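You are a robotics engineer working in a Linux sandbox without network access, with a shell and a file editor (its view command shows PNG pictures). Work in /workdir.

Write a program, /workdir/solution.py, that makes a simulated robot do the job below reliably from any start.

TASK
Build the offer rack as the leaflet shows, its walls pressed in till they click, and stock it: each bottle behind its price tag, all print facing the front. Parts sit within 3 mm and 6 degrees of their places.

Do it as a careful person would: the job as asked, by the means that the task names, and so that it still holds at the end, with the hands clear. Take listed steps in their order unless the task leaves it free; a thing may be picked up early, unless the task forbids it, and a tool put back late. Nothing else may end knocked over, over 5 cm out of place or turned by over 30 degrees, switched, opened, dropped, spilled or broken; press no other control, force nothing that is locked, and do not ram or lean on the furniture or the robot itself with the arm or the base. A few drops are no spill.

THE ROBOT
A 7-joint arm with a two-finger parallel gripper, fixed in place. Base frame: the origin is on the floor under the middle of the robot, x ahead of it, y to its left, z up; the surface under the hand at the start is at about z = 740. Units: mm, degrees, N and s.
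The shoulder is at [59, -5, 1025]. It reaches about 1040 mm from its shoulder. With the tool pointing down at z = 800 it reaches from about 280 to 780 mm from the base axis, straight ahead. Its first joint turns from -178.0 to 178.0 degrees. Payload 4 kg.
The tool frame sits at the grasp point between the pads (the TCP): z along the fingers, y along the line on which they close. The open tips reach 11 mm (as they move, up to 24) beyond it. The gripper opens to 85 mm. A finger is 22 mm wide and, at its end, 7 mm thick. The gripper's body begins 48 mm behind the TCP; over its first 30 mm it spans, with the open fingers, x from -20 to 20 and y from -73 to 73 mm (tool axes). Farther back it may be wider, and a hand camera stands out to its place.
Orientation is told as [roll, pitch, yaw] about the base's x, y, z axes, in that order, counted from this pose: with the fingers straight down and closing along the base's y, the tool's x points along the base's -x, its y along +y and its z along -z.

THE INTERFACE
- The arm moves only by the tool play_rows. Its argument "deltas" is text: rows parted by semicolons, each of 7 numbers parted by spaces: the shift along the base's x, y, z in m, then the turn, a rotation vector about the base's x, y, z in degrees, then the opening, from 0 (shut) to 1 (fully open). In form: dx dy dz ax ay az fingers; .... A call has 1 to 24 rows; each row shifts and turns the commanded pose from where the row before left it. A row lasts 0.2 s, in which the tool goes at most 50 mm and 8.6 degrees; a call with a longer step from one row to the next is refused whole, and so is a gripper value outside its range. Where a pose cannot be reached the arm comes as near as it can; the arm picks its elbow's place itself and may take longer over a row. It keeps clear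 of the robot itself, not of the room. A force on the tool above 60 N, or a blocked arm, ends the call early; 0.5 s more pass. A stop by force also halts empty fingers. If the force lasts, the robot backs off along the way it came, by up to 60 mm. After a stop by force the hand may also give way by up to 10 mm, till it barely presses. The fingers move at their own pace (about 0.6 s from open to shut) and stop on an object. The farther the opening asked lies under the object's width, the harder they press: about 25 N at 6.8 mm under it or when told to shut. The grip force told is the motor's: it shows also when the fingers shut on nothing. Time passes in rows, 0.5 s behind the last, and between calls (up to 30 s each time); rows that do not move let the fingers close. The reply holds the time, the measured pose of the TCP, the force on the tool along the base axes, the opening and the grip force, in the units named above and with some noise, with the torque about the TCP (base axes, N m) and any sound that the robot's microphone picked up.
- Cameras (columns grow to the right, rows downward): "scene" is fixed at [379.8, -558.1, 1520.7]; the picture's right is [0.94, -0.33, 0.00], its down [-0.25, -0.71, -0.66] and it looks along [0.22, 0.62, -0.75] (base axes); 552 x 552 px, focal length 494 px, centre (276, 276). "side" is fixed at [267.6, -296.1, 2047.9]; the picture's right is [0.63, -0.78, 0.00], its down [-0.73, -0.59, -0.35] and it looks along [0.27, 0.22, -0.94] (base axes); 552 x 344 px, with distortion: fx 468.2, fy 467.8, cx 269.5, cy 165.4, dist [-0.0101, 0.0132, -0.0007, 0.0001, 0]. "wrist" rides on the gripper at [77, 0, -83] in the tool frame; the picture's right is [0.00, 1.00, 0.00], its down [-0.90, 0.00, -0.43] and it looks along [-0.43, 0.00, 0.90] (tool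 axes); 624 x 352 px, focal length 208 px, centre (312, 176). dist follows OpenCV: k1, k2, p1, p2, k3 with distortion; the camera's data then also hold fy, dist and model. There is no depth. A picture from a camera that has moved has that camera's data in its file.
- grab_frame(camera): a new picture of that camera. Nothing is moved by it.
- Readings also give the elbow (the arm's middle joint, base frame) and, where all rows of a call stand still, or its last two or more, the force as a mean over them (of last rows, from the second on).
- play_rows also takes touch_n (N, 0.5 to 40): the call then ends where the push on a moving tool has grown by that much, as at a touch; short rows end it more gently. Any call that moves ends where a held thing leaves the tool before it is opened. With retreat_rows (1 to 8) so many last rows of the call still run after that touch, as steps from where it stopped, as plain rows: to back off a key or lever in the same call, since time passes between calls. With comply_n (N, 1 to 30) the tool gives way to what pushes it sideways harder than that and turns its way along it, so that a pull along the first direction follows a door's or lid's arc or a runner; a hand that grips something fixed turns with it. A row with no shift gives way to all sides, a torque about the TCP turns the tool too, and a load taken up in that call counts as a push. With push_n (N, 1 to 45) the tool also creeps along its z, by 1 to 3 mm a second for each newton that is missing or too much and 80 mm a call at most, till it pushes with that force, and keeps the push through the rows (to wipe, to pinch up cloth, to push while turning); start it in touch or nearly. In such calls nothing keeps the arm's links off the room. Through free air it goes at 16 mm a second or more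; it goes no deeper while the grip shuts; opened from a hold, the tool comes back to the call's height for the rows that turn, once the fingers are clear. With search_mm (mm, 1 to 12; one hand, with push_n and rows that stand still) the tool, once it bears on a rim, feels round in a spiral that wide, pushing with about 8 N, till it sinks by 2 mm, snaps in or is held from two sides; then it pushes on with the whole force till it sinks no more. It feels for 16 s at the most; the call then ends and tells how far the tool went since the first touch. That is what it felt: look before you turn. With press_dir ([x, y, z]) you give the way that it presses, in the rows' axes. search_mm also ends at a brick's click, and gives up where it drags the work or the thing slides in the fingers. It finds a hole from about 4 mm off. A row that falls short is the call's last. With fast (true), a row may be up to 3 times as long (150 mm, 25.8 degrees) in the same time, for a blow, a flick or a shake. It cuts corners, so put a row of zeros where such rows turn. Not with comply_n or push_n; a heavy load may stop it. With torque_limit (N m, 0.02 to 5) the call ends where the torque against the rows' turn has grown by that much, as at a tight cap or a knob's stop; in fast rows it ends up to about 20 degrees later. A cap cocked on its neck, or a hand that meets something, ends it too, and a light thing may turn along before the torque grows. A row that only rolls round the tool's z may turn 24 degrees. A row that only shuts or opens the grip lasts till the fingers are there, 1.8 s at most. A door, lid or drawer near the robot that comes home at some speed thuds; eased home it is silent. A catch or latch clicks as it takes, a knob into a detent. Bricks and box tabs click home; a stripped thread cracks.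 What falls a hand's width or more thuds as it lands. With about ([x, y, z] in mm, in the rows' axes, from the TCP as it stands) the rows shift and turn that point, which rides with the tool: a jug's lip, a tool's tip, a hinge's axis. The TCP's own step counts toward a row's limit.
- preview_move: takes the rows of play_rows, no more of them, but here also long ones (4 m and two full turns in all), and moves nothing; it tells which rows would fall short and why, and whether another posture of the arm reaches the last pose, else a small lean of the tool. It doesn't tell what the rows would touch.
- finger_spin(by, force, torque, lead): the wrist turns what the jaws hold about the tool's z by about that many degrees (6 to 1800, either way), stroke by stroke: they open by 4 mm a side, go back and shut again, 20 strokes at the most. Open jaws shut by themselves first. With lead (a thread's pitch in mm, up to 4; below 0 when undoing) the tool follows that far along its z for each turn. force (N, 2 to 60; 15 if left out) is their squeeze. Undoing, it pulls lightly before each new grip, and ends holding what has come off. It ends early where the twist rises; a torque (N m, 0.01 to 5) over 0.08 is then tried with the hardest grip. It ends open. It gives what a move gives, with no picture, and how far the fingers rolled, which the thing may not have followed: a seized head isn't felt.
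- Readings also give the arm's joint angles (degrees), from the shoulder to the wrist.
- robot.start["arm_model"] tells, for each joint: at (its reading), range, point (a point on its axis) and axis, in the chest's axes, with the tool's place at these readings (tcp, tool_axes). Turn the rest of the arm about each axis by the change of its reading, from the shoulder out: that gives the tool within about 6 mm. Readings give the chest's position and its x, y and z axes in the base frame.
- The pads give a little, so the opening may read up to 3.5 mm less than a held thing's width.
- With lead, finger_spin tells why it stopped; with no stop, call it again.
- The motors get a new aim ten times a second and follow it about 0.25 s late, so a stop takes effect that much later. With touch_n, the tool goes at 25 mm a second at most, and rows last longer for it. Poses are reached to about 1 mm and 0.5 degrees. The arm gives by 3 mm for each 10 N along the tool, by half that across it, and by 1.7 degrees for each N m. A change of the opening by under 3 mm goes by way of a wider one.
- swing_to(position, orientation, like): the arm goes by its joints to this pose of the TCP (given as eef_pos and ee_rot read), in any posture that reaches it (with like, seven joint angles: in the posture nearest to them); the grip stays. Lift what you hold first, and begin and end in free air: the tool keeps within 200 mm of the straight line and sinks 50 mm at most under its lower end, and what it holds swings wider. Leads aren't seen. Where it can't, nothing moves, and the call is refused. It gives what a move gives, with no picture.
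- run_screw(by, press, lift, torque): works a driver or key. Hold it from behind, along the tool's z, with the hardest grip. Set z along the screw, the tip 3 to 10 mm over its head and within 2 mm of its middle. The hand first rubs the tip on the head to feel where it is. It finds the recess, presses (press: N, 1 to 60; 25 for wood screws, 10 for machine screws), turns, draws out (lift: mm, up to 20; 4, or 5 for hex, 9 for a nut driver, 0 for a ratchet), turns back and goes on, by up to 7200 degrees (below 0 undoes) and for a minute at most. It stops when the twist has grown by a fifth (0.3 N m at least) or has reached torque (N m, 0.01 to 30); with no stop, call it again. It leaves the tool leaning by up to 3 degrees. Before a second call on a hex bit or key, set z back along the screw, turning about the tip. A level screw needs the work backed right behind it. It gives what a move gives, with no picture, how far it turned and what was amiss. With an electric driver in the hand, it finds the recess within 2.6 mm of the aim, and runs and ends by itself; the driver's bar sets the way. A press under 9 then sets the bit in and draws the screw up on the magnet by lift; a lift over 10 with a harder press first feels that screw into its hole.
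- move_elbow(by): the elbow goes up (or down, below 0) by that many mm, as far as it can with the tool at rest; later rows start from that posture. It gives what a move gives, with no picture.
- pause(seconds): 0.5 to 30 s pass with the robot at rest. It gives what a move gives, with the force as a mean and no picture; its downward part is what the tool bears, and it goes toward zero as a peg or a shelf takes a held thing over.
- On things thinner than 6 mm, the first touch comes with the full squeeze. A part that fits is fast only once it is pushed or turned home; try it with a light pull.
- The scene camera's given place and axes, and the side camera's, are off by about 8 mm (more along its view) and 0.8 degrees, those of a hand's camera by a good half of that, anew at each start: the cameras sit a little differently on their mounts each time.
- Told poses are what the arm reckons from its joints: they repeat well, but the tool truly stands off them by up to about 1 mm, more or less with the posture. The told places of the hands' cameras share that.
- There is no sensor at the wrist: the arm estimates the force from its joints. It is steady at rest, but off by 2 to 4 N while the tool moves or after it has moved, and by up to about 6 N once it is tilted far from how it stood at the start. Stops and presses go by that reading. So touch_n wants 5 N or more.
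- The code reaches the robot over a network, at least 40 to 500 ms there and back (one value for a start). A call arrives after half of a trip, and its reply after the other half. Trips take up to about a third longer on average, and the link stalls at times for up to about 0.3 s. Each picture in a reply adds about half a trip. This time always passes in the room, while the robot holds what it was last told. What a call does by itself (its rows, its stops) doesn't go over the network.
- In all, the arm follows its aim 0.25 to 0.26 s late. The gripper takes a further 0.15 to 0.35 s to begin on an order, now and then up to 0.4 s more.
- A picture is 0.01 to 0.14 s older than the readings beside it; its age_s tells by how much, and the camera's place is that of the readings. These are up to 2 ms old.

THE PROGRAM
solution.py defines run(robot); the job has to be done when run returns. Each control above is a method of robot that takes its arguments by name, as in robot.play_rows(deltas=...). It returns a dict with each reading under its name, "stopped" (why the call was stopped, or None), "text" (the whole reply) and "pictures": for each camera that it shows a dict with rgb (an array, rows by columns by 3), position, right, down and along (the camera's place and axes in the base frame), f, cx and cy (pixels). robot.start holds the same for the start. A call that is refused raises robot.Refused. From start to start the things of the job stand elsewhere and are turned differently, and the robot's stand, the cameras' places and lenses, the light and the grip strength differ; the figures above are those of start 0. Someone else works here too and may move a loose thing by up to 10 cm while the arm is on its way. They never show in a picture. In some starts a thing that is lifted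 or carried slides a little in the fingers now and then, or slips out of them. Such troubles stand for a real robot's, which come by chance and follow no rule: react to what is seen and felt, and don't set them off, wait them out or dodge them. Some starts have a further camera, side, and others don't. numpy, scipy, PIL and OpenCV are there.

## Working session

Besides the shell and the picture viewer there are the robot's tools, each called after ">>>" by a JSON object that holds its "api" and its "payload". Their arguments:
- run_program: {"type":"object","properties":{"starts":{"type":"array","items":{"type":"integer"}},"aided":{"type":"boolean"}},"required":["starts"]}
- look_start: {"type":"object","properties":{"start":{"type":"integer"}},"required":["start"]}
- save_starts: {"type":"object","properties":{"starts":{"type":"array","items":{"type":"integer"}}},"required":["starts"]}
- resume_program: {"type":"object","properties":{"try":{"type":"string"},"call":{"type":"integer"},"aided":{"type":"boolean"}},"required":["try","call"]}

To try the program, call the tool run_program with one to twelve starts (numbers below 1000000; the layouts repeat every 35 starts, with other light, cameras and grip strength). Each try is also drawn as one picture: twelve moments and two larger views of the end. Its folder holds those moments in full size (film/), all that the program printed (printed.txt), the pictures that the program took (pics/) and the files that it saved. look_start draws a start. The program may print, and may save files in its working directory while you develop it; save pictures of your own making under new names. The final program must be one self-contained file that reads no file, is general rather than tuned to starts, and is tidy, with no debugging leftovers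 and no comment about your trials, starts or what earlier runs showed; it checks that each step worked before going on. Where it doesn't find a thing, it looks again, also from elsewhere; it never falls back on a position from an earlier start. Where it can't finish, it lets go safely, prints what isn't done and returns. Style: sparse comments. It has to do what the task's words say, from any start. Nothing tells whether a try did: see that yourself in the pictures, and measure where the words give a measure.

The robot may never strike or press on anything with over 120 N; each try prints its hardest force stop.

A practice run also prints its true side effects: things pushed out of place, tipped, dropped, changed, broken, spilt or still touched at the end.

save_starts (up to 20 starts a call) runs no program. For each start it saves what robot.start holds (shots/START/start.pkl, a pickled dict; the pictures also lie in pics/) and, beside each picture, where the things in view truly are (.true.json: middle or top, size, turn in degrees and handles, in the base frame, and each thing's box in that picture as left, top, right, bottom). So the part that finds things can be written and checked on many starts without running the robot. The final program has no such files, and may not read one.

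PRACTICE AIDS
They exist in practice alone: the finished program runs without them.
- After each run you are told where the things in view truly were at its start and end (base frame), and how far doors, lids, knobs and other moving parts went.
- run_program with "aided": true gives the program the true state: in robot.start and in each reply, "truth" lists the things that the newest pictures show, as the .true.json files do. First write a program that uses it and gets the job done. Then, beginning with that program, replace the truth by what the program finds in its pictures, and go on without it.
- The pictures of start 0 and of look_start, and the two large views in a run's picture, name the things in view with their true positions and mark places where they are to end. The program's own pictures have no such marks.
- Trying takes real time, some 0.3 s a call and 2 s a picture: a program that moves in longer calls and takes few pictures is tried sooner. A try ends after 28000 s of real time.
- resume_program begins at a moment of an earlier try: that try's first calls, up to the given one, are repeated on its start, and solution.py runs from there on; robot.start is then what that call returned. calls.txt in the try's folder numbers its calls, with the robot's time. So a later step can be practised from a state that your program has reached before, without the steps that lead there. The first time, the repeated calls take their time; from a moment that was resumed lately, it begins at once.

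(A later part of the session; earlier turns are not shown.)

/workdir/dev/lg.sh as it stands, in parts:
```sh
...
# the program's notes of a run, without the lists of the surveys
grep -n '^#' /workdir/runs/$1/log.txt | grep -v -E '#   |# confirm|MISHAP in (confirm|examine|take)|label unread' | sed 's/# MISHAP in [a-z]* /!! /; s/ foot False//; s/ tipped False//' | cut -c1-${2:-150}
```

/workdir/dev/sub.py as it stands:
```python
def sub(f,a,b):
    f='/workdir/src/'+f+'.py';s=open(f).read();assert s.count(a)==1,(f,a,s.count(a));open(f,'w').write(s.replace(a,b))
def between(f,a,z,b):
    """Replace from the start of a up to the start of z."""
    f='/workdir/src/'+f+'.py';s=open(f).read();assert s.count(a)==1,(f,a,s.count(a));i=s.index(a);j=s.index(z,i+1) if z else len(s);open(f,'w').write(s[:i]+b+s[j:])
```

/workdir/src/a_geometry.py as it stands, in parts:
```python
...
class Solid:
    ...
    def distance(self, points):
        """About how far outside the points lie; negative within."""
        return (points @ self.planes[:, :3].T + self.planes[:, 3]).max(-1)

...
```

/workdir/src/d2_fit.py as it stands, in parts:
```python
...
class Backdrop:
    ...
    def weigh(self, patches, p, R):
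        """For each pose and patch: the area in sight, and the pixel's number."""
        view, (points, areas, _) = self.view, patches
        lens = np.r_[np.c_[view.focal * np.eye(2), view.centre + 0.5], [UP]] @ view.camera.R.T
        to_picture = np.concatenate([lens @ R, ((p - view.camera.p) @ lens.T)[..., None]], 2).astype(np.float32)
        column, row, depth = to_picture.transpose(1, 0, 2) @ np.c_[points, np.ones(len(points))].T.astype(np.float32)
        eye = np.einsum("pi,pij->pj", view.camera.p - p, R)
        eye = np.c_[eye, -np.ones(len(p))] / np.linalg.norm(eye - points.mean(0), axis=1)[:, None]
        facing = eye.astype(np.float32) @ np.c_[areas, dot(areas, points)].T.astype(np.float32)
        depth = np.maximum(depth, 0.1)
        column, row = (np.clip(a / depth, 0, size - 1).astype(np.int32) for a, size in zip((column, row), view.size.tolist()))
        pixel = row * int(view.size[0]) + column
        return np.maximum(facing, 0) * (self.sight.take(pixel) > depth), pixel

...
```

View /tmp/a.png

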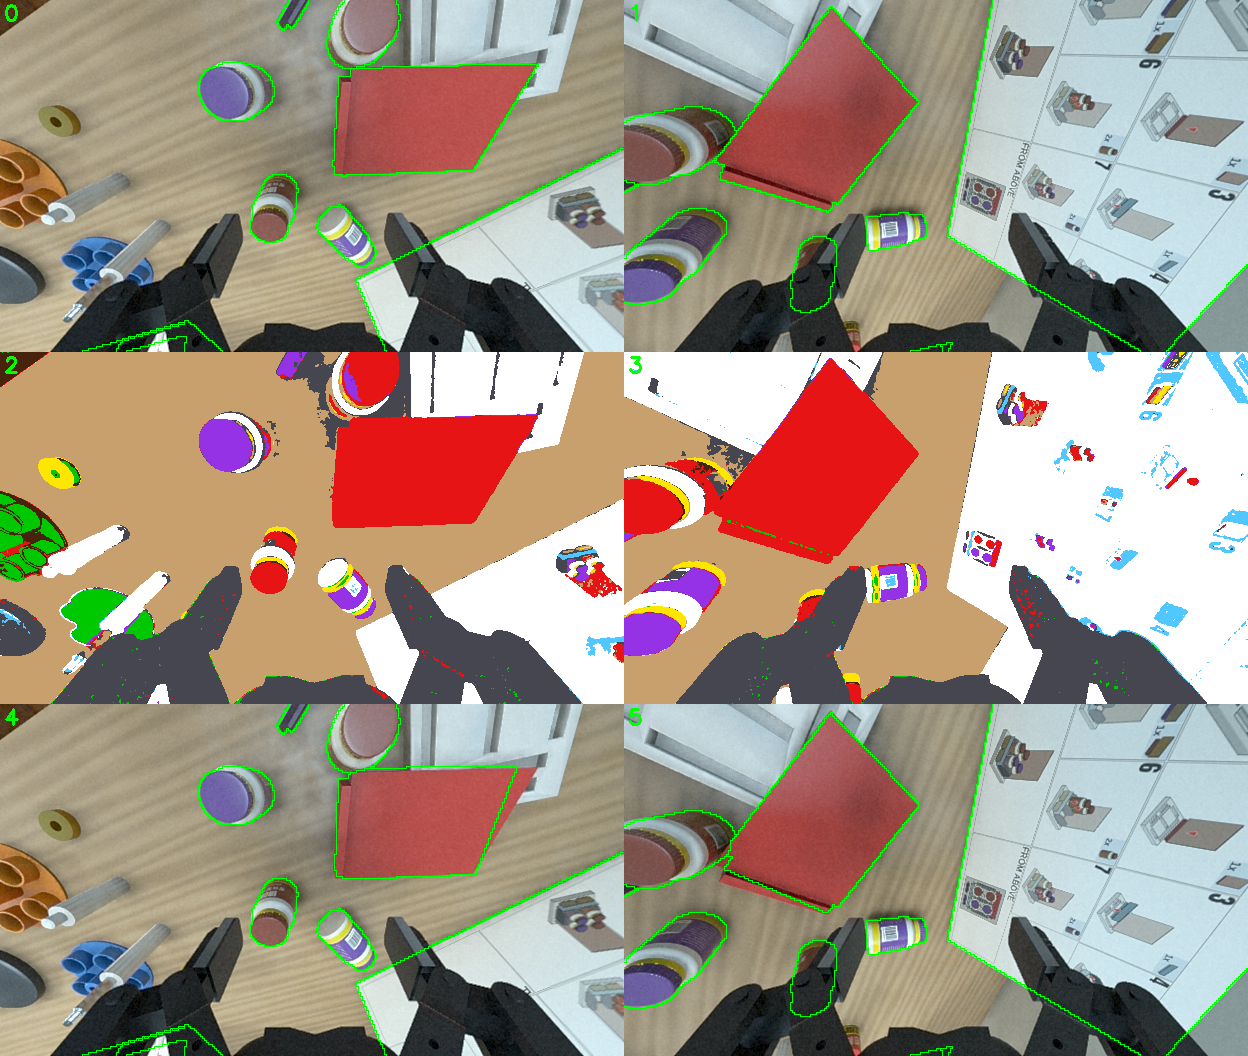

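```bash
cd /workdir; sed -n 318,333p runs/015_start107/log.txt | cut -c1-140; grep -h -E '#   plinth' runs/01[345]_*/log.txt | awk -F'e\\[' '{split($2,a,/[],]/); if (a[1]*a[1]+a[2]*a[2]>9) print}' | cut -c1-120 | sort | uniq -c | head -30; grep -c '#   plinth' runs/01[345]_*/log.txt | paste -sd' ' | sed 's/runs\///g; s/\/log.txt//g'; cat dev/v9.py; cat dev/w2.py
```

```text
# found 6 missing [] 
#   leaflet unseen 
#   plinth at [902, -348, 751] e[365.4, -679.5, 0.0] yaw -78.2 tilt 0/0 
#   leaflet unseen 
#   header board at [617, 244, 761] e[-0.2, -1.6, 0.2] yaw 0.1 tilt 92/92 askew 
#   lutein bottle at [504, 87, 782] e[-1.2, -2.2, 0.5] yaw 0.7 tilt 0/0 
#   lutein bottle at [732, 117, 764] e[-0.3, -2.6, -0.5] yaw 0.9 tilt 90/90 
#   iron bottle at [632, 56, 782] e[-1.6, -1.3, 0.5] yaw -0.8 tilt 0/0 
#   iron bottle at [505, 204, 782] e[0.5, -2.0, 0.5] yaw -2.2 tilt 0/0 
#   front fence at [468, 659, 762] e[0.8, -1.6, 0.0] yaw -0.3 tilt 0/0 
#   divider at [477, 603, 768] e[0.5, -0.9, -0.0] yaw -0.7 tilt 0/0 
#   divider at [482, 508, 768] e[1.0, -0.8, -0.0] yaw -0.1 tilt 0/0 
#   divider at [508, 552, 768] e[-0.2, -0.9, 0.0] yaw -0.2 tilt 0/0 
#   lutein price tag at [456, 168, 758] e[0.8, -1.0, 0.0] yaw -1.4 tilt 0/0 
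#   iron price tag at [382, 152, 758] e[0.1, -1.6, 0.0] yaw 0.4 tilt 0/0
193 t478.9 swing<travel<travel<views_from<examine  [592.9, 124.1, 910.1] [0.0, -0.1, -22.8] F[0.1, 0.7, 0.8] g85.1/0.0 q[12, 39, -3, 76, 2, 
      1 #   plinth at [0, 8192, 740] e[-503.0, 8159.0, -11.0] yaw 57.0 tilt 90/0 
      1 #   plinth at [409, 227, 751] e[-4.0, -4.3, -0.0] yaw -0.5 tilt 0/0 
      1 #   plinth at [410, 226, 750] e[-0.4, -4.7, -1.4] yaw -0.4 tilt 29/0 
      1 #   plinth at [504, 36, 740] e[1.0, 3.4, -10.9] yaw 15.8 tilt 89/0 
      1 #   plinth at [507, 35, 750] e[4.3, 2.1, -1.0] yaw 1.3 tilt 24/0 
      1 #   plinth at [517, 39, 748] e[14.0, 6.1, -2.7] yaw 3.6 tilt 41/0 
      1 #   plinth at [581, 271, 747] e[0.3, 8.3, -3.8] yaw 1.7 tilt 49/0 
      1 #   plinth at [902, -348, 751] e[365.4, -679.5, 0.0] yaw -78.2 tilt 0/0 
      1 #   plinth at [902, -348, 751] e[365.5, -679.1, 0.0] yaw -78.2 tilt 0/0 
      1 #   plinth at [903, -346, 751] e[366.0, -677.3, 0.0] yaw -78.9 tilt 0/0 
      1 #   plinth at [903, -346, 751] e[366.4, -677.4, 0.0] yaw -79.1 tilt 0/0 
      1 #   plinth at [903, -347, 751] e[366.3, -677.6, 0.0] yaw -79.1 tilt 0/0 
      1 #   plinth at [903, -348, 751] e[365.5, -678.9, 0.0] yaw -78.2 tilt 0/0 
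      1 #   plinth at [903, -348, 751] e[365.6, -678.7, 0.0] yaw -78.2 tilt 0/0 
      1 #   plinth at [903, -348, 751] e[365.6, -679.1, 0.0] yaw -78.2 tilt 0/0 
      1 #   plinth at [903, -348, 751] e[365.7, -679.1, 0.0] yaw -78.2 tilt 0/0 
      1 #   plinth at [903, -348, 751] e[365.7, -679.2, 0.0] yaw -78.2 tilt 0/0 
      1 #   plinth at [903, -349, 751] e[366.1, -679.6, 0.0] yaw -78.3 tilt 0/0 
      1 #   plinth at [904, -346, 751] e[366.5, -677.0, 0.0] yaw -79.3 tilt 0/0 
      1 #   plinth at [904, -346, 751] e[367.0, -677.4, 0.0] yaw -79.6 tilt 0/0 
      1 #   plinth at [905, -346, 751] e[368.2, -676.5, 0.0] yaw -78.5 tilt 0/0 
      1 #   plinth at [977, -333, 751] e[439.7, -664.4, 0.0] yaw -176.8 tilt 0/0 
013_start101:3 013_start102:30 013_start103:17 013_start104:16 013_start105:26 013_start106:15 014_start101:4 014_start102:3 015_start107:22 015_start108:9 015_start109:8 015_start110:4 015_start111:7 015_start112:20 015_start113:7 015_start114:25
from vb import *
ims=[]
for run in RUNS[int(sys.argv[1])::2]:
    R=rec(run);w=World();Q=[];w.note=lambda s,q,t:Q.append(f"{s.name[:3]}{q:.2f}");t0=time.time()
    Vs=[wview(w,R[k]) for k in (1,0,2,3,4,5)];miss=w.find_all(Vs)
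    print(run,f'{time.time()-t0:.1f}s',[s.name for s in miss],HERE.step_to(w.mount)-CAL[run],' '.join(Q),compare(w,alltruth(R[:6])),len(w.clutter),flush=True)
    ims+=[overlay(Vs[k],w.things,w.clutter) for k in (0,4)]
montage(ims[:12],f'/tmp/a{sys.argv[1]}.png',3,.9)
exec(open('/workdir/dev/vc.py').read())
from collections import defaultdict
G=defaultdict(list)
for run in sys.argv[1:]:
    for s in load(run)[1]:
        if s['kind']=='confirm' and s['things'][s['thing']][0]!='plinth':
            w,V,th,held=scene(run,s);t=true_of(V,th);e0=err(V,th);inr=w.over_rack(th.middle)
            if inr: w.track_rack(V)
            ok=w.track(V,th);q=quality(w.backdrops(V,th),th);w.turn_by_label(V,th)
            e=np.linalg.norm((th.middle-t['centre'])[:3]) if t else 99
            dy=abs(wrap(th.pose.yaw-tpose(t).yaw,th.shape.period)) if t and t['tilt']<5 else 0
            if not ok or e>2.5 or dy>4 or th.askew or q<0.5: print(run[-3:],s['call'],ok,f'q{q:.2f}',e0,'->',err(V,th))
            else: G[type(th.shape).__name__,th.shape.clicks,bool(inr)].append((q,e,dy))
for k in G: print(k,len(G[k]),np.percentile(G[k],(0,10,50,90,100),axis=0).T.round(2).tolist())
```

```bash
cd /workdir; python3 - <<'E'
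exec(open('/workdir/dev/sub.py').read())
sub('d2_fit','''        eye = np.c_[eye, -np.ones(len(p))] / np.linalg.norm(eye - points.mean(0), axis=1)[:, None]
''','''        distance = np.linalg.norm(eye - points.mean(0), axis=1)[:, None]
        eye = np.c_[eye, -np.ones(len(p))] / distance * (distance.mean() / distance) ** 2
''')
sub('d2_fit','"""For each pose and patch: the area in sight, and the pixel\'s number."""','"""For each pose and patch: the area in sight, as large as it looks, and the pixel\'s number."""')
E
python3 dev/z1.py 01 | cut -c1-190
```

```text
start107 238 2 | header bo e[-0.1, -1.5, 0.2] yaw 0.2 tilt 92/92 askew ->  e[-0.1, -1.4, 0.2] yaw 0.2 tilt 92/92 askew True q0.63 0.1s
start107 287 3 | header bo e[-0.7, 1.4, -15.4] yaw -0.8 tilt 95/92 askew ->  e[-0.2, -1.3, 0.4] yaw 0.2 tilt 92/92 askew True q0.65 0.1s
start107 335 2 | header bo e[0.2, -1.4, 0.4] yaw 0.2 tilt 92/92 askew ->  e[-0.2, -1.3, 0.0] yaw 0.2 tilt 92/92 askew True q0.62 0.1s
start107 386 3 | header bo e[1.4, 0.6, -16.2] yaw 0.1 tilt 93/92 askew ->  e[-0.1, -1.5, 0.5] yaw 0.1 tilt 92/92 askew True q0.61 0.1s
start107 454 2 | header bo e[0.1, -1.3, -0.3] yaw 0.2 tilt 91/90 askew ->  e[-0.4, -1.0, -0.1] yaw 0.2 tilt 90/90 askew True q0.63 0.1s
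start107 505 3 | header bo e[0.5, 0.9, -14.5] yaw -0.2 tilt 92/90 askew ->  e[-0.4, -1.1, -0.0] yaw 0.3 tilt 90/90 askew True q0.65 0.1s
start108 55 2 | header bo e[-1.3, 4.6, -13.0] yaw 1.8 tilt 93/77 ->  e[0.1, 1.8, 1.4] yaw -0.1 tilt 78/77 askew True q0.81 0.1s
start108 65 3 | header bo e[1.8, 5.1, -13.0] yaw 3.2 tilt 93/77 ->  e[0.2, 1.9, 0.8] yaw -0.3 tilt 78/77 askew True q0.82 0.1s
start108 84 2 | header bo e[-1.1, 4.5, -13.0] yaw 1.5 tilt 93/77 ->  e[0.4, 2.4, 0.3] yaw -0.8 tilt 77/77 askew True q0.79 0.1s
start108 92 3 | header bo e[0.3, 1.8, -0.2] yaw -0.3 tilt 77/77 askew ->  e[0.3, 1.7, -0.0] yaw -0.2 tilt 77/77 askew True q0.78 0.1s
start112 92 2 | front fen e[0.3, 1.1, -11.6] yaw 0.1 tilt 97/61 ->  e[-0.5, 0.2, 0.6] yaw 0.2 tilt 59/61 askew True q0.74 0.1s
start112 105 3 | front fen e[0.8, -0.9, -5.5] yaw 0.7 tilt 78/61 askew ->  e[-0.1, 0.4, 0.2] yaw 0.1 tilt 59/61 askew True q0.77 0.1s
start112 127 2 | front fen e[0.3, 0.9, -11.6] yaw 0.2 tilt 97/61 ->  e[1.2, -1.3, -4.6] yaw 0.3 tilt 78/61 askew True q0.57 0.1s
start112 162 2 | front fen e[0.1, 0.1, -2.1] yaw 0.2 tilt 65/61 askew ->  e[0.2, 0.4, -0.7] yaw 0.1 tilt 59/61 askew True q0.74 0.0s
start112 192 2 | front fen e[0.1, 0.4, -0.8] yaw 0.2 tilt 60/61 askew ->  e[0.2, 0.5, -1.2] yaw 0.2 tilt 60/61 askew True q0.79 0.0s
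start112 204 2 | front fen e[-13.7, -12.0, 10.7] yaw -10.8 tilt 59/98 askew ->  e[0.1, 0.6, 4.1] yaw 0.2 tilt 45/98 askew True q0.64 0.0s
start112 234 2 | front fen e[0.9, -0.3, -8.6] yaw -0.1 tilt 64/98 askew ->  e[0.5, -0.3, -0.5] yaw 0.0 tilt 99/98 askew True q0.86 0.0s
start112 249 2 | front fen e[-3.8, -4.1, -8.5] yaw 1.2 tilt 81/98 askew ->  e[-0.0, -0.0, -0.2] yaw 0.4 tilt 100/98 askew True q0.88 0.0s
start112 259 3 | front fen e[0.0, -0.0, -0.3] yaw 0.4 tilt 100/98 askew ->  e[0.0, -0.0, -0.2] yaw 0.3 tilt 100/98 askew True q0.89 0.1s
```

```bash
cd /workdir; ls; wc -l src/*.py; cat build.sh; cat src/a_geometry.py src/b_shapes.py
```

```text
build.sh
build_exp.sh
build_true.sh
dev
lib_dev.py
pics
runs
shots
solution.py
src
src_old
src_old2
src_old3
src_old4
start0
   143 src/a_geometry.py
   260 src/b_shapes.py
   106 src/c_kin.py
   135 src/d1_view.py
   240 src/d2_fit.py
   347 src/d3_world.py
   532 src/e_plan.py
   164 src/f_arm.py
   351 src/g_job.py
  2278 total
#!/bin/bash
# usage: build.sh [dev|stress]
cd /workdir
cat src/{a_geometry,b_shapes,c_kin,d1_view,d2_fit,d3_world,e_plan,f_arm,g_job}.py > solution.py
[ -n "$1" ] && cat dev/spy.py >> solution.py
[ "$1" = stress ] && cat dev/stress.py >> solution.py
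python3 -c "compile(open('solution.py').read(),'solution.py','exec')" && wc -l solution.py
"""Build and stock the offer rack, guided by the wrist camera. Units: mm, degrees, N."""
from collections import Counter, defaultdict
from dataclasses import dataclass, replace
from functools import cached_property, lru_cache, partial, reduce
from heapq import heappop, heappush
from itertools import count, islice, pairwise, product
from operator import attrgetter, itemgetter

import cv2
import numpy as np
from scipy.ndimage import gaussian_filter1d, maximum_filter1d
from scipy.spatial import ConvexHull, cKDTree
from scipy.spatial.transform import Rotation

TABLE = 740.0
UP = np.array([0.0, 0.0, 1.0])
TOOL_DOWN = np.diag([-1.0, 1.0, -1.0])


def wrap(angle, period=360):
    return (angle + period / 2) % period - period / 2


def rot(axis, angle):
    c, s = np.cos(np.radians(angle)), np.sin(np.radians(angle))
    i, j = (axis + 1) % 3, (axis + 2) % 3
    m = np.zeros(np.shape(angle) + (3, 3))
    m[..., axis, axis] = 1
    m[..., i, i] = m[..., j, j] = c
    m[..., j, i], m[..., i, j] = s, -s
    return m


def unit(v):
    return v / (np.linalg.norm(v, axis=-1, keepdims=True) + 1e-9)


def bearing(v):
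    return float(np.degrees(np.arctan2(v[1], v[0])))


def roll_pitch_yaw(R):
    yaw = bearing(R[:, 0])
    rest = rot(2, -yaw) @ R
    return [bearing((rest[1, 1], -rest[1, 2])), bearing((rest[0, 0], -rest[2, 0])), yaw]


@dataclass(frozen=True, eq=False)
class Pose:
    p: np.ndarray
    R: np.ndarray

    def __matmul__(self, other):
        return Pose(self.p + self.R @ other.p, self.R @ other.R)

    def inverse(self):
        return Pose(-self.R.T @ self.p, self.R.T)

    def apply(self, points):
        return points @ self.R.T + self.p

    def local(self, points):
        return (points - self.p) @ self.R

    def shifted(self, by):
        return Pose(self.p + by, self.R)

    def raised(self, by):
        return self.shifted(by * UP)

    def step_to(self, other):
        turn = Rotation.from_matrix(other.R @ self.R.T).as_rotvec(degrees=True)
        return np.r_[other.p - self.p, turn]

    def near(self, other, distance, angle):
        step = self.step_to(other)
        return np.linalg.norm(step[:3]) < distance and np.linalg.norm(step[3:]) < angle

    def stepped(self, step):
        return Pose(self.p + step[:3], Rotation.from_rotvec(step[3:], degrees=True).as_matrix() @ self.R)

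    @property
    def yaw(self):
        return bearing(self.R[:, 0])

    @property
    def lean(self):
        return float(np.degrees(np.arccos(min(1.0, abs(self.R[2, 2])))))


def flat(x, y, yaw, z=TABLE):
    return Pose(np.array([x, y, z], float), rot(2, yaw))



HERE = flat(0, 0, 0, 0)


def dot(a, b):
    return (a * b).sum(-1)


def sheet(corner, u, v, step):
    """Points that cover the parallelogram spanned by u and v."""
    a, b = (np.linspace(0, 1, int(np.linalg.norm(w) / step) + 2) for w in (u, v))
    return (np.add(corner, a[:, None, None] * u) + b[:, None] * v).reshape(-1, 3)


def ring(radius, z, sides=32):
    return radius * rot(2, np.arange(sides) * 360 / sides)[:, :, 0] + z * UP


class Solid:
    """The convex hull of some corners."""

    def __init__(self, corners):
        self.hull = ConvexHull(np.array(list(corners), float))
        self.corners = self.hull.points
        self.planes = np.unique(self.hull.equations.round(4) + 0.0, axis=0).astype(np.float32)

    def hit(self, eye, rays):
        """How far along each ray the solid begins (inf: it is missed)."""
        slope = self.planes[:, :3] @ rays.T.astype(np.float32) + np.float32(1e-9)
        reach = -(self.planes @ np.r_[eye, 1]).astype(np.float32)[:, None] / slope
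        enter, leave = np.where(slope < 0, reach, -np.inf).max(0), np.where(slope > 0, reach, np.inf).min(0)
        return np.where((enter < leave) & (enter > 0), enter, np.inf)

    def distance(self, points):
        """About how far outside the points lie; negative within."""
        return (points @ self.planes[:, :3].T + self.planes[:, 3]).max(-1)

    def creases(self):
        """The ends of each edge and the normals of its two faces."""
        hull = self.hull
        for k, others in enumerate(hull.neighbors):
            for j, other in enumerate(others):
                normals = hull.equations[[k, other], :3]
                if other > k and normals[0] @ normals[1] < 0.9999:
                    yield *self.corners[np.delete(hull.simplices[k], j)], *normals


def box(low, high):
    return Solid(product(*zip(low, high)))


# ---------------------------------------------------------------- the parts
# A part's frame stands under its middle, with x along its length and the print facing -y.

WOOD, FLOOR, WHITE, RED, BLUE, DARK, PURPLE, YELLOW, OTHER = range(9)
FOOT = 10.0
PLINTH_TOP = 22.0
BESIDE_CAP = 36.0


class Shape:
    period, edge_step, creases_show, clicks = 360, 4.0, False, False

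    def paint(self, points):
        return np.full(len(points), self.colour)

    def rests(self):
        """The ways in which it can stand or lie on a level surface."""
        return HERE,

    def lines(self):
        for solid in self.solids:
            yield from solid.creases()

    def distance(self, points):
        return np.min([solid.distance(points) for solid in self.solids], 0)

    @cached_property
    def corners(self):
        return np.vstack([solid.corners for solid in self.solids])

    @cached_property
    def patches(self):
        """Points spread over the surface, in no order, with their outward areas and their paint."""
        facets = np.vstack([solid.corners[solid.hull.simplices] for solid in self.solids])
        normals = np.vstack([solid.hull.equations[:, :3] for solid in self.solids])
        areas = np.linalg.norm(np.cross(facets[:, 1] - facets[:, 0], facets[:, 2] - facets[:, 0]), axis=1) / 2
        k = np.arange(1, 521)
        facet = np.searchsorted(np.cumsum(areas), k * 0.819173 % 1 * areas.sum())
        a, b = np.sqrt(k * 0.671044 % 1), k * 0.549700 % 1
        points = np.einsum("ij,jik->jk", np.array([1 - a, a * b, a * (1 - b)]), facets[facet])
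        plain = (self.distance(points + 0.3 * normals[facet]) > 0) & (self.paint(points) != OTHER)
        return points[plain], normals[facet[plain]] * areas.sum() / len(k), self.paint(points[plain])

    @cached_property
    def area(self):
        return np.linalg.norm(self.patches[1], axis=1).sum()

    @cached_property
    def edges(self):
        """Points along the edges, each with the edge's direction and the normals on its two sides."""
        found = []
        for start, end, a, b in self.lines():
            steps = max(1, round(np.linalg.norm(end - start) / self.edge_step))
            found += [(start + (k + 0.5) / steps * (end - start), unit(end - start), a, b) for k in range(steps)]
        return np.array(found).transpose(1, 0, 2)


class Plate(Shape):
    """A wall or a price tag: a thin plate on a wider foot."""

    def __init__(self, name, colour, length, height, thick, foot, bite, chamfer=0, panel=None):
        self.name, self.colour, self.panel = name, colour, panel
        self.length, self.height, self.thick, self.foot = length, height, thick, foot
        self.bite, self.chamfer = bite, chamfer
        self.period = 360 if panel else 180
        self.clicks = length > 100
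        self.radius = length / 2
        self.edge_step = min(length / 20, 4.0)
        self.width = thick
        self.open_gap, self.lift = 22, 62 if chamfer else 42
        self.release_gap = 14 if self.clicks else 8
        outline = (self.radius, FOOT), (self.radius, height - chamfer), (self.radius - chamfer, height)
        self.solids = (Solid((sx * x, sy * thick / 2, z) for (x, z), sx, sy in product(outline, (-1, 1), (-1, 1))),
                       box((-foot[0] / 2, -foot[1] / 2, 0), (foot[0] / 2, foot[1] / 2, FOOT + 0.2)))
        face = sheet((-length / 2, 0, FOOT), (length, 0, 0), (0, 0, height - FOOT), 6)
        face = face[length / 2 - abs(face[:, 0]) + height - face[:, 2] >= chamfer - 1]
        top = sheet((-foot[0] / 2, -foot[1] / 2, FOOT), (foot[0], 0, 0), (0, foot[1], 0), 8)
        side = np.array([0, thick / 2, 0])
        self.skin = np.vstack([face + side, face - side, top, top * (1, 1, 0)])

    def paint(self, points):
        colour, top = self.panel or (self.colour, 0)
        x, y, z = points.T
        printed = (y < 0.1 - self.thick / 2) & (z > FOOT + 1) & (abs(x) < self.radius - 1)
        title = printed & (abs(x) < 0.65 * self.radius) & (z < self.height - 1) & bool(self.panel)
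        return np.where(printed & (z < top), colour, np.where(title, OTHER, self.colour))

    def rests(self):
        tilt = 90 + np.degrees(np.arctan2((self.foot[1] - self.thick) / 2, self.height - FOOT))
        lying = Pose(np.array([0, self.height / 2, self.foot[1] / 2 + 1]), rot(0, tilt))
        return (HERE, lying, lying @ HALF_TURN)[:3 if self.panel else 2]

    def holds(self):
        """Tool poses in the part's frame, each with a measure of how poor a hold it is."""
        offsets = (0, -12, 12, -25, 25, -38, 38) if self.clicks else (0, -10, 10)
        for flip, tilt, x in product((0, 180), range(-64, 65, 8), offsets):
            if abs(x) > self.foot[0] / 2 - 9:
                continue
            R = rot(1, tilt) @ rot(2, flip) @ TOOL_DOWN
            tip = np.array([x + 9 * R[0, 2], 0, self.height - self.bite + 11 * abs(R[2, 0])])
            tool = Pose(tip - tip_reach(self.thick) * R[:, 2], R)
            if hand_clearance(tool, self.open_gap, self.skin, first=3) > 6:
                yield tool, (tilt / 26) ** 2 + (x / 22) ** 2

    def foot_holds(self):
        """Holds across the height of the foot for a plate that lies, each with a measure of how poor it is."""
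        end = min(self.foot[0] / 2 + 2, BESIDE_CAP)
        for side, x, flip, skew in product((1, -1), (end, -end), (0, 180), (0, 20, -20) if self.length > 120 else (0,)):
            R = rot(2, skew) @ rot(0, -90 * side) @ rot(2, flip) @ TOOL_DOWN
            tip = np.array([x, side * (self.thick / 2 + 11 * abs(R[0, 2])), FOOT / 2])
            yield Pose(tip - tip_reach(FOOT) * R[:, 2], R), abs(skew) / 8


class Bottle(Shape):
    height, radius = 85.0, 24.5
    width, open_gap, release_gap, lift, bite = 40, 60, 47, 94, 18
    body = (23.5, 0), (24.5, 3), (24.5, 58), (23, 63), (19, 67)
    cap = (20, 67), (20, 85)
    solids = tuple(Solid(np.vstack([ring(r, z) for r, z in profile])) for profile in (body, cap))
    skin = np.vstack([ring(24.5, z, 24) for z in range(0, 61, 10)] + [ring(r, z, 24) for r, z in (*cap, (20, 76), (10, 85))])

    def __init__(self, name, colour, title):
        self.name, self.colour = name, colour
        # The label's light print: from and to which angle and height, and how light.
        self.blocks = ((-title, title, 40, 52, 0.9), (-46, 46, 28, 36, 0.6), (-32, 32, 19, 24, 0.5),
                       (-160, -75, 19, 51, 0.2), (71, 119, 19, 51, 0.2), (129, 176, 17, 41, 1.0))

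    def rests(self):
        lying = Pose(np.array([0, self.height / 2, self.radius]), rot(0, 90))
        return HERE, lying

    def paint(self, points):
        bands = np.array([WHITE, YELLOW, self.colour, WHITE, YELLOW, self.colour])
        return bands[np.searchsorted((5, 15, 55, 67.5, 74), points[:, 2])]

    def holds(self):
        for turn, tilt in product(range(0, 360, 15), range(-50, 91, 10)):
            R = rot(2, turn) @ rot(1, tilt) @ TOOL_DOWN
            higher = 2 * abs(R[2, 0])
            yield Pose((78 + higher) * UP - (tip_reach(self.width) - 11 + higher) * R[:, 2], R), min((tilt / 20) ** 2, abs(tilt) / 14)


class Plinth(Shape):
    name, colour, edge_step, creases_show = "plinth", WHITE, 7.0, True
    size, height, radius = (152.0, 172.0), PLINTH_TOP, 115.0
    pockets = ((0, 63.5, 111.2, 23.2), (0, -48, 111.2, 13.2),
               (-59, 7.5, 13.2, 77.4), (0, 7.5, 13.2, 77.4), (59, 7.5, 13.2, 77.4),
               (-29.5, -69.2, 41.2, 13.2), (29.5, -69.2, 41.2, 13.2))
    solids = box((-76, -86, 0), (76, 86, PLINTH_TOP)),
    skin = sheet((-76, -86, PLINTH_TOP), (152, 0, 0), (0, 172, 0), 8)

    def lines(self):
        yield from super().lines()
        for x, y, width, depth in self.pockets:
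            rim = np.array([(x + a * width / 2, y + b * depth / 2, PLINTH_TOP) for a, b in ((-1, -1), (1, -1), (1, 1), (-1, 1))])
            for start, end in zip(rim, np.roll(rim, 1, 0)):
                yield start, end, UP, UP


class Rack(Shape):
    """The plinth together with what has been put on it."""
    name, colour, edge_step = "rack", WHITE, 7.0
    height, radius, skin = Plinth.height, Plinth.radius, Plinth.skin

    def __init__(self, parts):
        parts = Thing(PLINTH, HERE, HERE), *parts
        self.pieces = [(part.shape, part.place, solid) for part in parts for solid in part.shape.solids]
        self.solids = [Solid(place.apply(solid.corners)) for _, place, solid in self.pieces]

    def paint(self, points):
        nearest = np.argmin([solid.distance(points) for solid in self.solids], 0)
        return np.choose(nearest, [shape.paint(place.local(points)) for shape, place, _ in self.pieces])


class Leaflet(Shape):
    """The leaning board on its base sheet; its frame stands under the middle of its lower edge."""
    name, colour, edge_step = "leaflet", WHITE, 10.0
    height, radius = 265.0, 250.0
    solids = (Solid((x, y, z) for x in (-210, 210) for y, z in ((0, 2), (4, 0), (152, 265), (156, 263))),
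              box((-210, 2, 0), (210, 190, 3)))
    skin = np.vstack([sheet((-210, 0, 0), (420, 0, 0), (0, 152, 265), 10),
                      sheet((-210, 190, 0), (420, 0, 0), (0, -38, 265), 20)])


class Table(Shape):
    name, colour = "table", WOOD

    def __init__(self, outline):
        self.solids = Solid(np.vstack([outline - 0.5 * UP, outline - 20 * UP])),
        self.outline = cv2.convexHull(outline[:, :2].astype(np.float32))[:, 0]

    def inland(self, point):
        """How far the point lies within the edge."""
        return cv2.pointPolygonTest(self.outline, point[:2].tolist(), True)


PLINTH, LEAFLET = Plinth(), Leaflet()
HEADER = Plate("header board", RED, 128, 188, 3, (110, 22), bite=42, panel=(WHITE, 132))
FENCE = Plate("front fence", BLUE, 128, 44, 4, (110, 12), bite=28)
DIVIDER = Plate("divider", DARK, 105, 56, 4, (76.4, 12), bite=33, chamfer=16)
IRON_TAG = Plate("iron price tag", RED, 54, 36, 3, (40, 12), bite=21, panel=(YELLOW, 26.5))
LUTEIN_TAG = Plate("lutein price tag", PURPLE, 54, 36, 3, (40, 12), bite=21, panel=(YELLOW, 26.5))
IRON, LUTEIN = Bottle("iron bottle", RED, 26), Bottle("lutein bottle", PURPLE, 38)

# The leaflet's steps, each with its place in the plinth's frame.
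SEAT = PLINTH_TOP - FOOT
STEPS = (
    (HEADER, flat(0, 63.5, 0, SEAT)),
    (FENCE, flat(0, -48, 0, SEAT)),
    (DIVIDER, flat(0, 7.5, 90, SEAT)),
    (DIVIDER, flat(-59, 7.5, 90, SEAT)),
    (DIVIDER, flat(59, 7.5, 90, SEAT)),
    (IRON_TAG, flat(-29.5, -69.2, 0, SEAT)),
    (LUTEIN_TAG, flat(29.5, -69.2, 0, SEAT)),
    (IRON, flat(-29.5, 34.5, 0, PLINTH_TOP)),
    (IRON, flat(-29.5, -19.5, 0, PLINTH_TOP)),
    (LUTEIN, flat(29.5, 34.5, 0, PLINTH_TOP)),
    (LUTEIN, flat(29.5, -19.5, 0, PLINTH_TOP)),
)
HALF_TURN = flat(0, 0, 180, 0)

# The shifts and turns, along the base's axes, in which a pose may be unknown.
LEVEL, FREE = np.array([1, 1, 0, 0, 0, 1.0]), np.ones(6)


@dataclass(eq=False)
class Thing:
    shape: Shape
    pose: Pose
    place: Pose = None
    askew: bool = False

    @property
    def skin(self):
        return self.pose.apply(self.shape.skin)

    @property
    def upright(self):
        return not self.askew and self.pose.R[2, 2] > 0.99

    @property
    def freedom(self):
        round_about = isinstance(self.shape, Bottle) and self.upright
        return FREE if self.askew else LEVEL * (1, 1, 1, 1, 1, not round_about)

    @property
    def middle(self):
        return self.pose.apply(self.shape.height / 2 * UP)


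def ways(shape, pose):
    """The poses that look the same as this one."""
    return [pose, pose @ HALF_TURN] if shape.period == 180 else [pose]


@lru_cache(maxsize=None)
def holds(shape):
    return sorted(shape.holds(), key=lambda hold: hold[1])
```

```bash
cd /workdir; cat src/g_job.py
```

```text
# ---------------------------------------------------------------- the job

# Survey poses: distance and bearing from the base, height, turn about the tool, outward tilt.
SURVEY = ((450, 17, 1060, -28, 0), (450, 48, 1060, -28, 0), (450, -14, 1060, -28, 0),
          (690, -6, 1070, 180, 12), (690, 18, 1070, 180, 12), (690, 42, 1070, 180, 12))
WIDER_SURVEY = ((600, 60, 1060, -90, 0), (600, 32, 1060, -90, 0), (600, 4, 1060, -90, 0),
                (520, -28, 1060, -90, 0), (400, 0, 1040, 180, -8), (400, 38, 1040, 180, -8))
TRIES = 26


def survey_pose(distance, heading, height, turn, tilt):
    return Pose(rot(2, heading) @ (distance, 0, height), rot(2, heading) @ rot(1, -tilt) @ rot(2, turn) @ TOOL_DOWN)


def poses_over_plinth(world):
    """The plinth seen with the hand turned four ways tells how the camera sits on its mount."""
    middle = world.plinth.pose.p
    frame, route = flat(*middle[:2], bearing(middle)), Route(world.obstacles(), 85)
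    for turn, x, y in ((180, -40, -50), (90, 0, -10), (-90, -80, 20), (-25, -30, 60)):
        poses = (frame @ Pose(np.array([x - tilt, y, height]), rot(1, -tilt) @ rot(2, turn) @ TOOL_DOWN)
                 for height, tilt in product((170, 215, 260), (8, 25, -10)))
        yield from islice((pose for pose in poses if posture(pose)[0] < 4 and route.clearance(pose) > 30), 1)


class Job:
    def __init__(self, robot):
        self.robot, self.arm, self.world = robot, Arm(robot), World()
        self.lost, self.calibrated, self.doubts, self.alarms = True, False, [], []
        self.tries, self.placings, self.misses = Counter(), Counter(), defaultdict(lambda: np.zeros(3))
        self.errors = Mishap, robot.Refused, ValueError, IndexError

    def travel(self, goal, then=None):
        self.arm.travel(goal, self.world, then)

    # ------------------------------------------------------------ looking

    def look(self):
        picture = self.robot.grab_frame(camera="wrist")["pictures"]["wrist"]
        return self.world.view(picture, self.arm.pose, self.arm.opening)

    def views_from(self, poses):
        for pose in poses:
            try:
                self.travel(pose)
            except Mishap:
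                continue
            self.arm.grip(85)
            yield self.look()

    def survey(self):
        """Find everything from high up, and from further places if something is missing."""
        world = self.world
        views = self.doubts + list(self.views_from(survey_pose(*place) for place in SURVEY))
        if not views or world.find_all(views):
            views += self.views_from(survey_pose(*place) for place in WIDER_SURVEY)
            if not views or PLINTH in world.find_all(views):
                raise Mishap("the plinth was not found")
        if not self.calibrated:
            views += self.views_from(poses_over_plinth(world))
            world.calibrate(views)
            world.find_all(views)
            self.calibrated = True

    def confirm(self, views, thing):
        """Measure the thing afresh, and make sure that nothing else in sight has been moved."""
        world = self.world
        gone = world.vanished(views[-1:], self.arm.part)
        if world.over_rack(thing.middle) and not world.track_rack(views):
            gone.append(world.plinth)
        if thing is not world.plinth and not world.track(views, thing):
            gone.append(thing)
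        for lost in gone:
            # An alarm that two surveys have not borne out is not heeded again.
            if sum(shape is lost.shape and np.linalg.norm(point - lost.middle) < 10 for shape, point in self.alarms) < 2:
                self.alarms.append((lost.shape, lost.middle))
                self.doubts = self.doubts[-1:] + views[-1:] * (self.arm.part is None)
                raise Mishap(f"the {lost.shape.name} is not where it was")

    def examine(self, thing, near):
        """Measure a thing from two sides, or from more till its label has been read."""
        views = []
        for view in self.views_from(islice(viewpoints(self.world, thing, near), 5)):
            views.append(view)
            if len(views) > 1:
                self.confirm(views, thing)
                if self.world.turn_by_label(views, thing):
                    break
        return views

    # ------------------------------------------------------------ handling

    def take(self, part, pick, views):
        """Close the fingers on the part."""
        arm, planned = self.arm, part.pose
        away = UP if part.upright else -pick.entry.R[:, 2]
        arm.grip(pick.gap)
        self.travel(pick.entry.shifted(HOVER * away), pick.closing)
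        self.confirm(views + [self.look()], part)
        entry, closing = (part.pose @ planned.inverse() @ pose for pose in (pick.entry, pick.closing))
        if not arm.near(entry.shifted(HOVER * away), 8, 10):
            raise Mishap(f"the {part.shape.name} has shifted")
        self.doubts = []
        arm.go(entry.shifted(HOVER * away))
        stages, force = ((15, -5), 5) if pick.by_foot else ((15, 0), 9)
        if arm.approach(entry, stages, force, away) > 5:
            arm.withdraw(HOVER, away)
            raise Mishap(f"the fingers met something above the {part.shape.name}")
        if pick.closing is not pick.entry:
            arm.slide(closing, 6)
        width = FOOT if pick.by_foot else part.shape.width
        arm.grip(min(width + 7, pick.gap))
        arm.grip(0)
        if not arm.holding(width):
            arm.grip(pick.gap)
            arm.withdraw(HOVER, away)
            raise Mishap(f"the fingers missed the {part.shape.name}")
        hold = pick.hold @ Pose(closing.local(arm.pose.p) * (1, 0, 1), np.eye(3))
        arm.part, arm.hold, arm.width, arm.origin, part.askew = part, hold, width, part.pose, False

    def let_go(self, pose, gap, away=UP):
        arm = self.arm
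        arm.part.pose, arm.part = pose, None
        arm.grip(gap)
        arm.withdraw(HOVER, away)

    def stand(self, rest, pedestal=None):
        """Stand the held part on the table or on a bottle's cap."""
        arm, world = self.arm, self.world
        goal = rest @ arm.hold
        self.travel(goal.raised(30 if pedestal else HOVER), goal)
        if arm.approach(goal, (22, -35), 5) > arm.part.shape.bite + 2:
            world.clutter = np.vstack([world.clutter, rest.apply(arm.part.shape.skin)])
            arm.withdraw(20)
            raise Mishap(f"something is in the way of the {arm.part.shape.name}")
        self.let_go(rest, arm.width + 13, -goal.R[:, 2] if pedestal else UP)

    def drag(self, part, move):
        """Press on a lying part with the shut fingers and pull it along."""
        arm, touch = self.arm, move.pick.entry
        arm.grip(0)
        self.travel(touch.raised(HOVER), touch)
        arm.approach(touch, (10, -25), 5)
        arm.slide(arm.aim.shifted(move.stroke), 7, push_n=8, press_dir=[0, 0, -1])
        arm.aim, part.pose = arm.pose, move.goal
        arm.withdraw(HOVER)

    def carry_to(self, place):
        """Bring the held part over its place in the rack."""
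        arm, world, shape = self.arm, self.world, self.arm.part.shape
        goal = world.plinth.pose @ place @ arm.hold
        front = -world.plinth.pose.R[:, 1] * (shape.lift > HOVER)
        for distance in (22, 14, 7, 0):
            wait = goal.raised(shape.lift).shifted(distance * front)
            if posture(goal, wait)[0] < posture(goal)[0] + 6:
                break
        self.travel(wait, goal)
        self.confirm([self.look()], world.plinth)
        arm.go((world.plinth.pose @ place @ arm.hold).raised(shape.lift))

    def put(self, place):
        """Lower the held part into its place and let go of it there."""
        arm, part = self.arm, self.arm.part
        shape, pose = part.shape, self.world.plinth.pose @ place
        goal = pose @ arm.hold
        arm.clicked = False
        if isinstance(shape, Bottle):
            home = arm.approach(goal, (22, 6, -12), 6) < shape.bite + 1
        else:
            home = self.insert(goal, shape)
        if not home:
            arm.slide(goal.raised(shape.lift + SAG), 8)
            raise Mishap(f"the {shape.name} did not go into its place")
        self.let_go(pose, shape.release_gap)
        part.place = place if shape.clicks else None

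    def insert(self, goal, shape):
        """Feel a foot into its pocket, and press a wall till it clicks; False if it does not go home."""
        arm = self.arm
        height = arm.approach(goal, (FOOT + 16, FOOT + 3, -6), 7)
        if arm.clicked or height > FOOT + SAG + 5:
            return arm.clicked
        within = height < FOOT / 2
        if not within and shape is HEADER:
            within = self.dab(goal, height)
        if not (within or arm.clicked):
            within = "sank" in arm.press(14 if shape.clicks else 9, search_mm=4) or arm.pose.p[2] - goal.p[2] < FOOT / 2
        if not shape.clicks or arm.clicked:
            return within or arm.clicked
        for force in (14, 20, 26) if within else ():
            if not arm.clicked:
                arm.press(force)
        arm.press(2)
        return arm.clicked or arm.resists_pull()

    def dab(self, goal, rim):
        """Try the foot at points round its aim: a tall wall would only tilt if it were rubbed about."""
        arm = self.arm
        for radius, heading in product((1.8, 3.4), (90, 270, 0, 180, 45, 225, 135, 315)):
            spot = goal.shifted(self.world.plinth.pose.R @ rot(2, heading) @ (radius, 0, 0))
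            arm.slide(goal.raised(rim + 7), 4)
            if arm.approach(spot, (rim + 5, rim - 14), 7) < rim - 4.5 or arm.clicked:
                return True
        return False

    def put_away(self):
        """Free the hand: stand the part on bare table, or else put it back, or else down right here."""
        arm = self.arm
        for last_resort in (False, False, True):
            try:
                if arm.part:
                    self.stand(not last_resort and rest_for(self.world, arm.part, arm.hold)[1] or arm.origin)
            except self.errors as mishap:
                print(mishap)
        if arm.part:
            arm.approach(arm.aim, (-400,), 5)
            self.let_go(arm.part.pose, arm.width + 13)

    def shift_plinth(self):
        """Slide the plinth nearer if some place on it is beyond the arm."""
        arm, world = self.arm, self.world
        shift = plan_shift(world)
        if shift is None:
            return
        hold, gap, width, there = shift
        arm.grip(gap)
        self.travel((world.plinth.pose @ hold).raised(75), world.plinth.pose @ hold)
        self.confirm([self.look()], world.plinth)
        grip = world.plinth.pose @ hold
        arm.go(grip.raised(30))
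        if arm.approach(grip, (12, 0), 8) < 3:
            arm.grip(0)
            if arm.holding(width):
                arm.slide(there @ hold, 5)
                world.move_rack(there)
            arm.grip(gap)
        arm.withdraw(75)
        self.confirm([self.look()], world.plinth)

    # ------------------------------------------------------------ the steps

    def choose(self, shape, place):
        """The part to work on, and the hand's likely pose at it. One that is under way comes first."""
        world = self.world
        parts = [thing for thing in world.loose if thing.shape is shape]
        if not parts:
            raise Mishap(f"no {shape.name} was found")
        for part in parts:
            if world.over_rack(part.middle) or part.pose.p[2] > TABLE + 60:
                return part, self.arm.aim
        move, part = min(((plan_move(world, part, place), part) for part in parts), key=lambda option: option[0].cost)
        return part, move.pick.entry if move.pick else self.arm.aim

    def accept(self, part, placings):
        """Take a tag or bottle as done if it is seen in its place. Each correction allows it a little more."""
        if isinstance(part.shape, Bottle):
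            part.place = self.world.place_near(part, min(1.6 + 0.3 * placings, 2.8), min(3 + 0.5 * placings, 5.5))
        elif not part.shape.clicks:
            part.place = self.world.place_near(part, 4, 8)
        return part.place

    def perform(self, part, move, views):
        arm, world = self.arm, self.world
        if not move.pick:
            raise Mishap(f"the {part.shape.name} cannot be reached")
        if move.stroke is not None:
            return self.drag(part, move)
        self.take(part, move.pick, views)
        if not move.nudge:
            arm.withdraw(HOVER)
            if not move.place:
                return self.stand(move.goal, move.pedestal)
            self.carry_to(move.place)
        elif not arm.resists_pull():
            arm.slide((world.plinth.pose @ move.place @ arm.hold).raised(max(6, part.pose.p[2] - move.goal.p[2])), 2, touch_n=8)
        self.put(move.place)

    def advance(self, shape, place):
        """Bring a part one move nearer to this place, or else clear the way for it."""
        world = self.world
        part, near = self.choose(shape, place)
        views = self.examine(part, near)
        if views and self.accept(part, self.placings[place]):
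            return
        move = plan_move(world, part, place)
        if move.pedestal:
            self.examine(move.pedestal, move.pick.entry)
            move = plan_move(world, part, place)
        for thing, plan in clearings(world, part) if move.cost >= HOPELESS else ():
            if (clearing := plan()).cost < HOPELESS:
                views = self.examine(thing, clearing.pick.entry)
                return self.perform(thing, plan(), views)
        if move.nudge and isinstance(shape, Bottle):
            if self.placings[place] > 1:
                self.misses[place] += 0.7 * (world.plinth.pose.local(part.pose.p) - move.place.p) * (1, 1, 0)
            move = replace(move, place=move.place.shifted(-self.misses[place].clip(-2, 2)))
        self.perform(part, move, views)
        self.placings[place] += bool(move.place)

    def recover(self):
        """Free the hand and find everything again."""
        if self.world.things:
            self.put_away()
            self.arm.withdraw(25)
        self.survey()
        self.lost = False
        if all(thing.upright and not self.world.over_rack(thing.middle) for thing in self.world.loose):
            self.shift_plinth()

    def open_steps(self):
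        return [(shape, place) for shape, place in STEPS if not self.world.part_at(place)]

    def complete(self):
        """Work through the open steps in their order; False if one of them will not succeed."""
        while steps := self.open_steps():
            self.tries[steps[0]] += 1
            if self.tries[steps[0]] > TRIES:
                return False
            try:
                self.recover() if self.lost else self.advance(*steps[0])
            except self.errors as mishap:
                print(mishap)
                self.lost = True
        return True

    def check(self, part):
        """Look at a tag or bottle once more, and take it as loose again if it has been put out of place."""
        try:
            self.examine(part, self.arm.aim)
            self.accept(part, TRIES)
        except self.errors as mishap:
            print(mishap)
            part.place, self.lost = None, True

    def run(self):
        for shape, place in STEPS:
            if self.complete() and not shape.clicks:
                self.check(self.world.part_at(place))
        self.complete()
        try:
            self.put_away()
            self.travel(survey_pose(*SURVEY[0]))
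        except self.errors as mishap:
            print(mishap)
        missing = [shape.name for shape, _ in self.open_steps()]
        print("Not in place: " + ", ".join(missing) if missing else "The rack is built and stocked.")


def run(robot):
    Job(robot).run()
```

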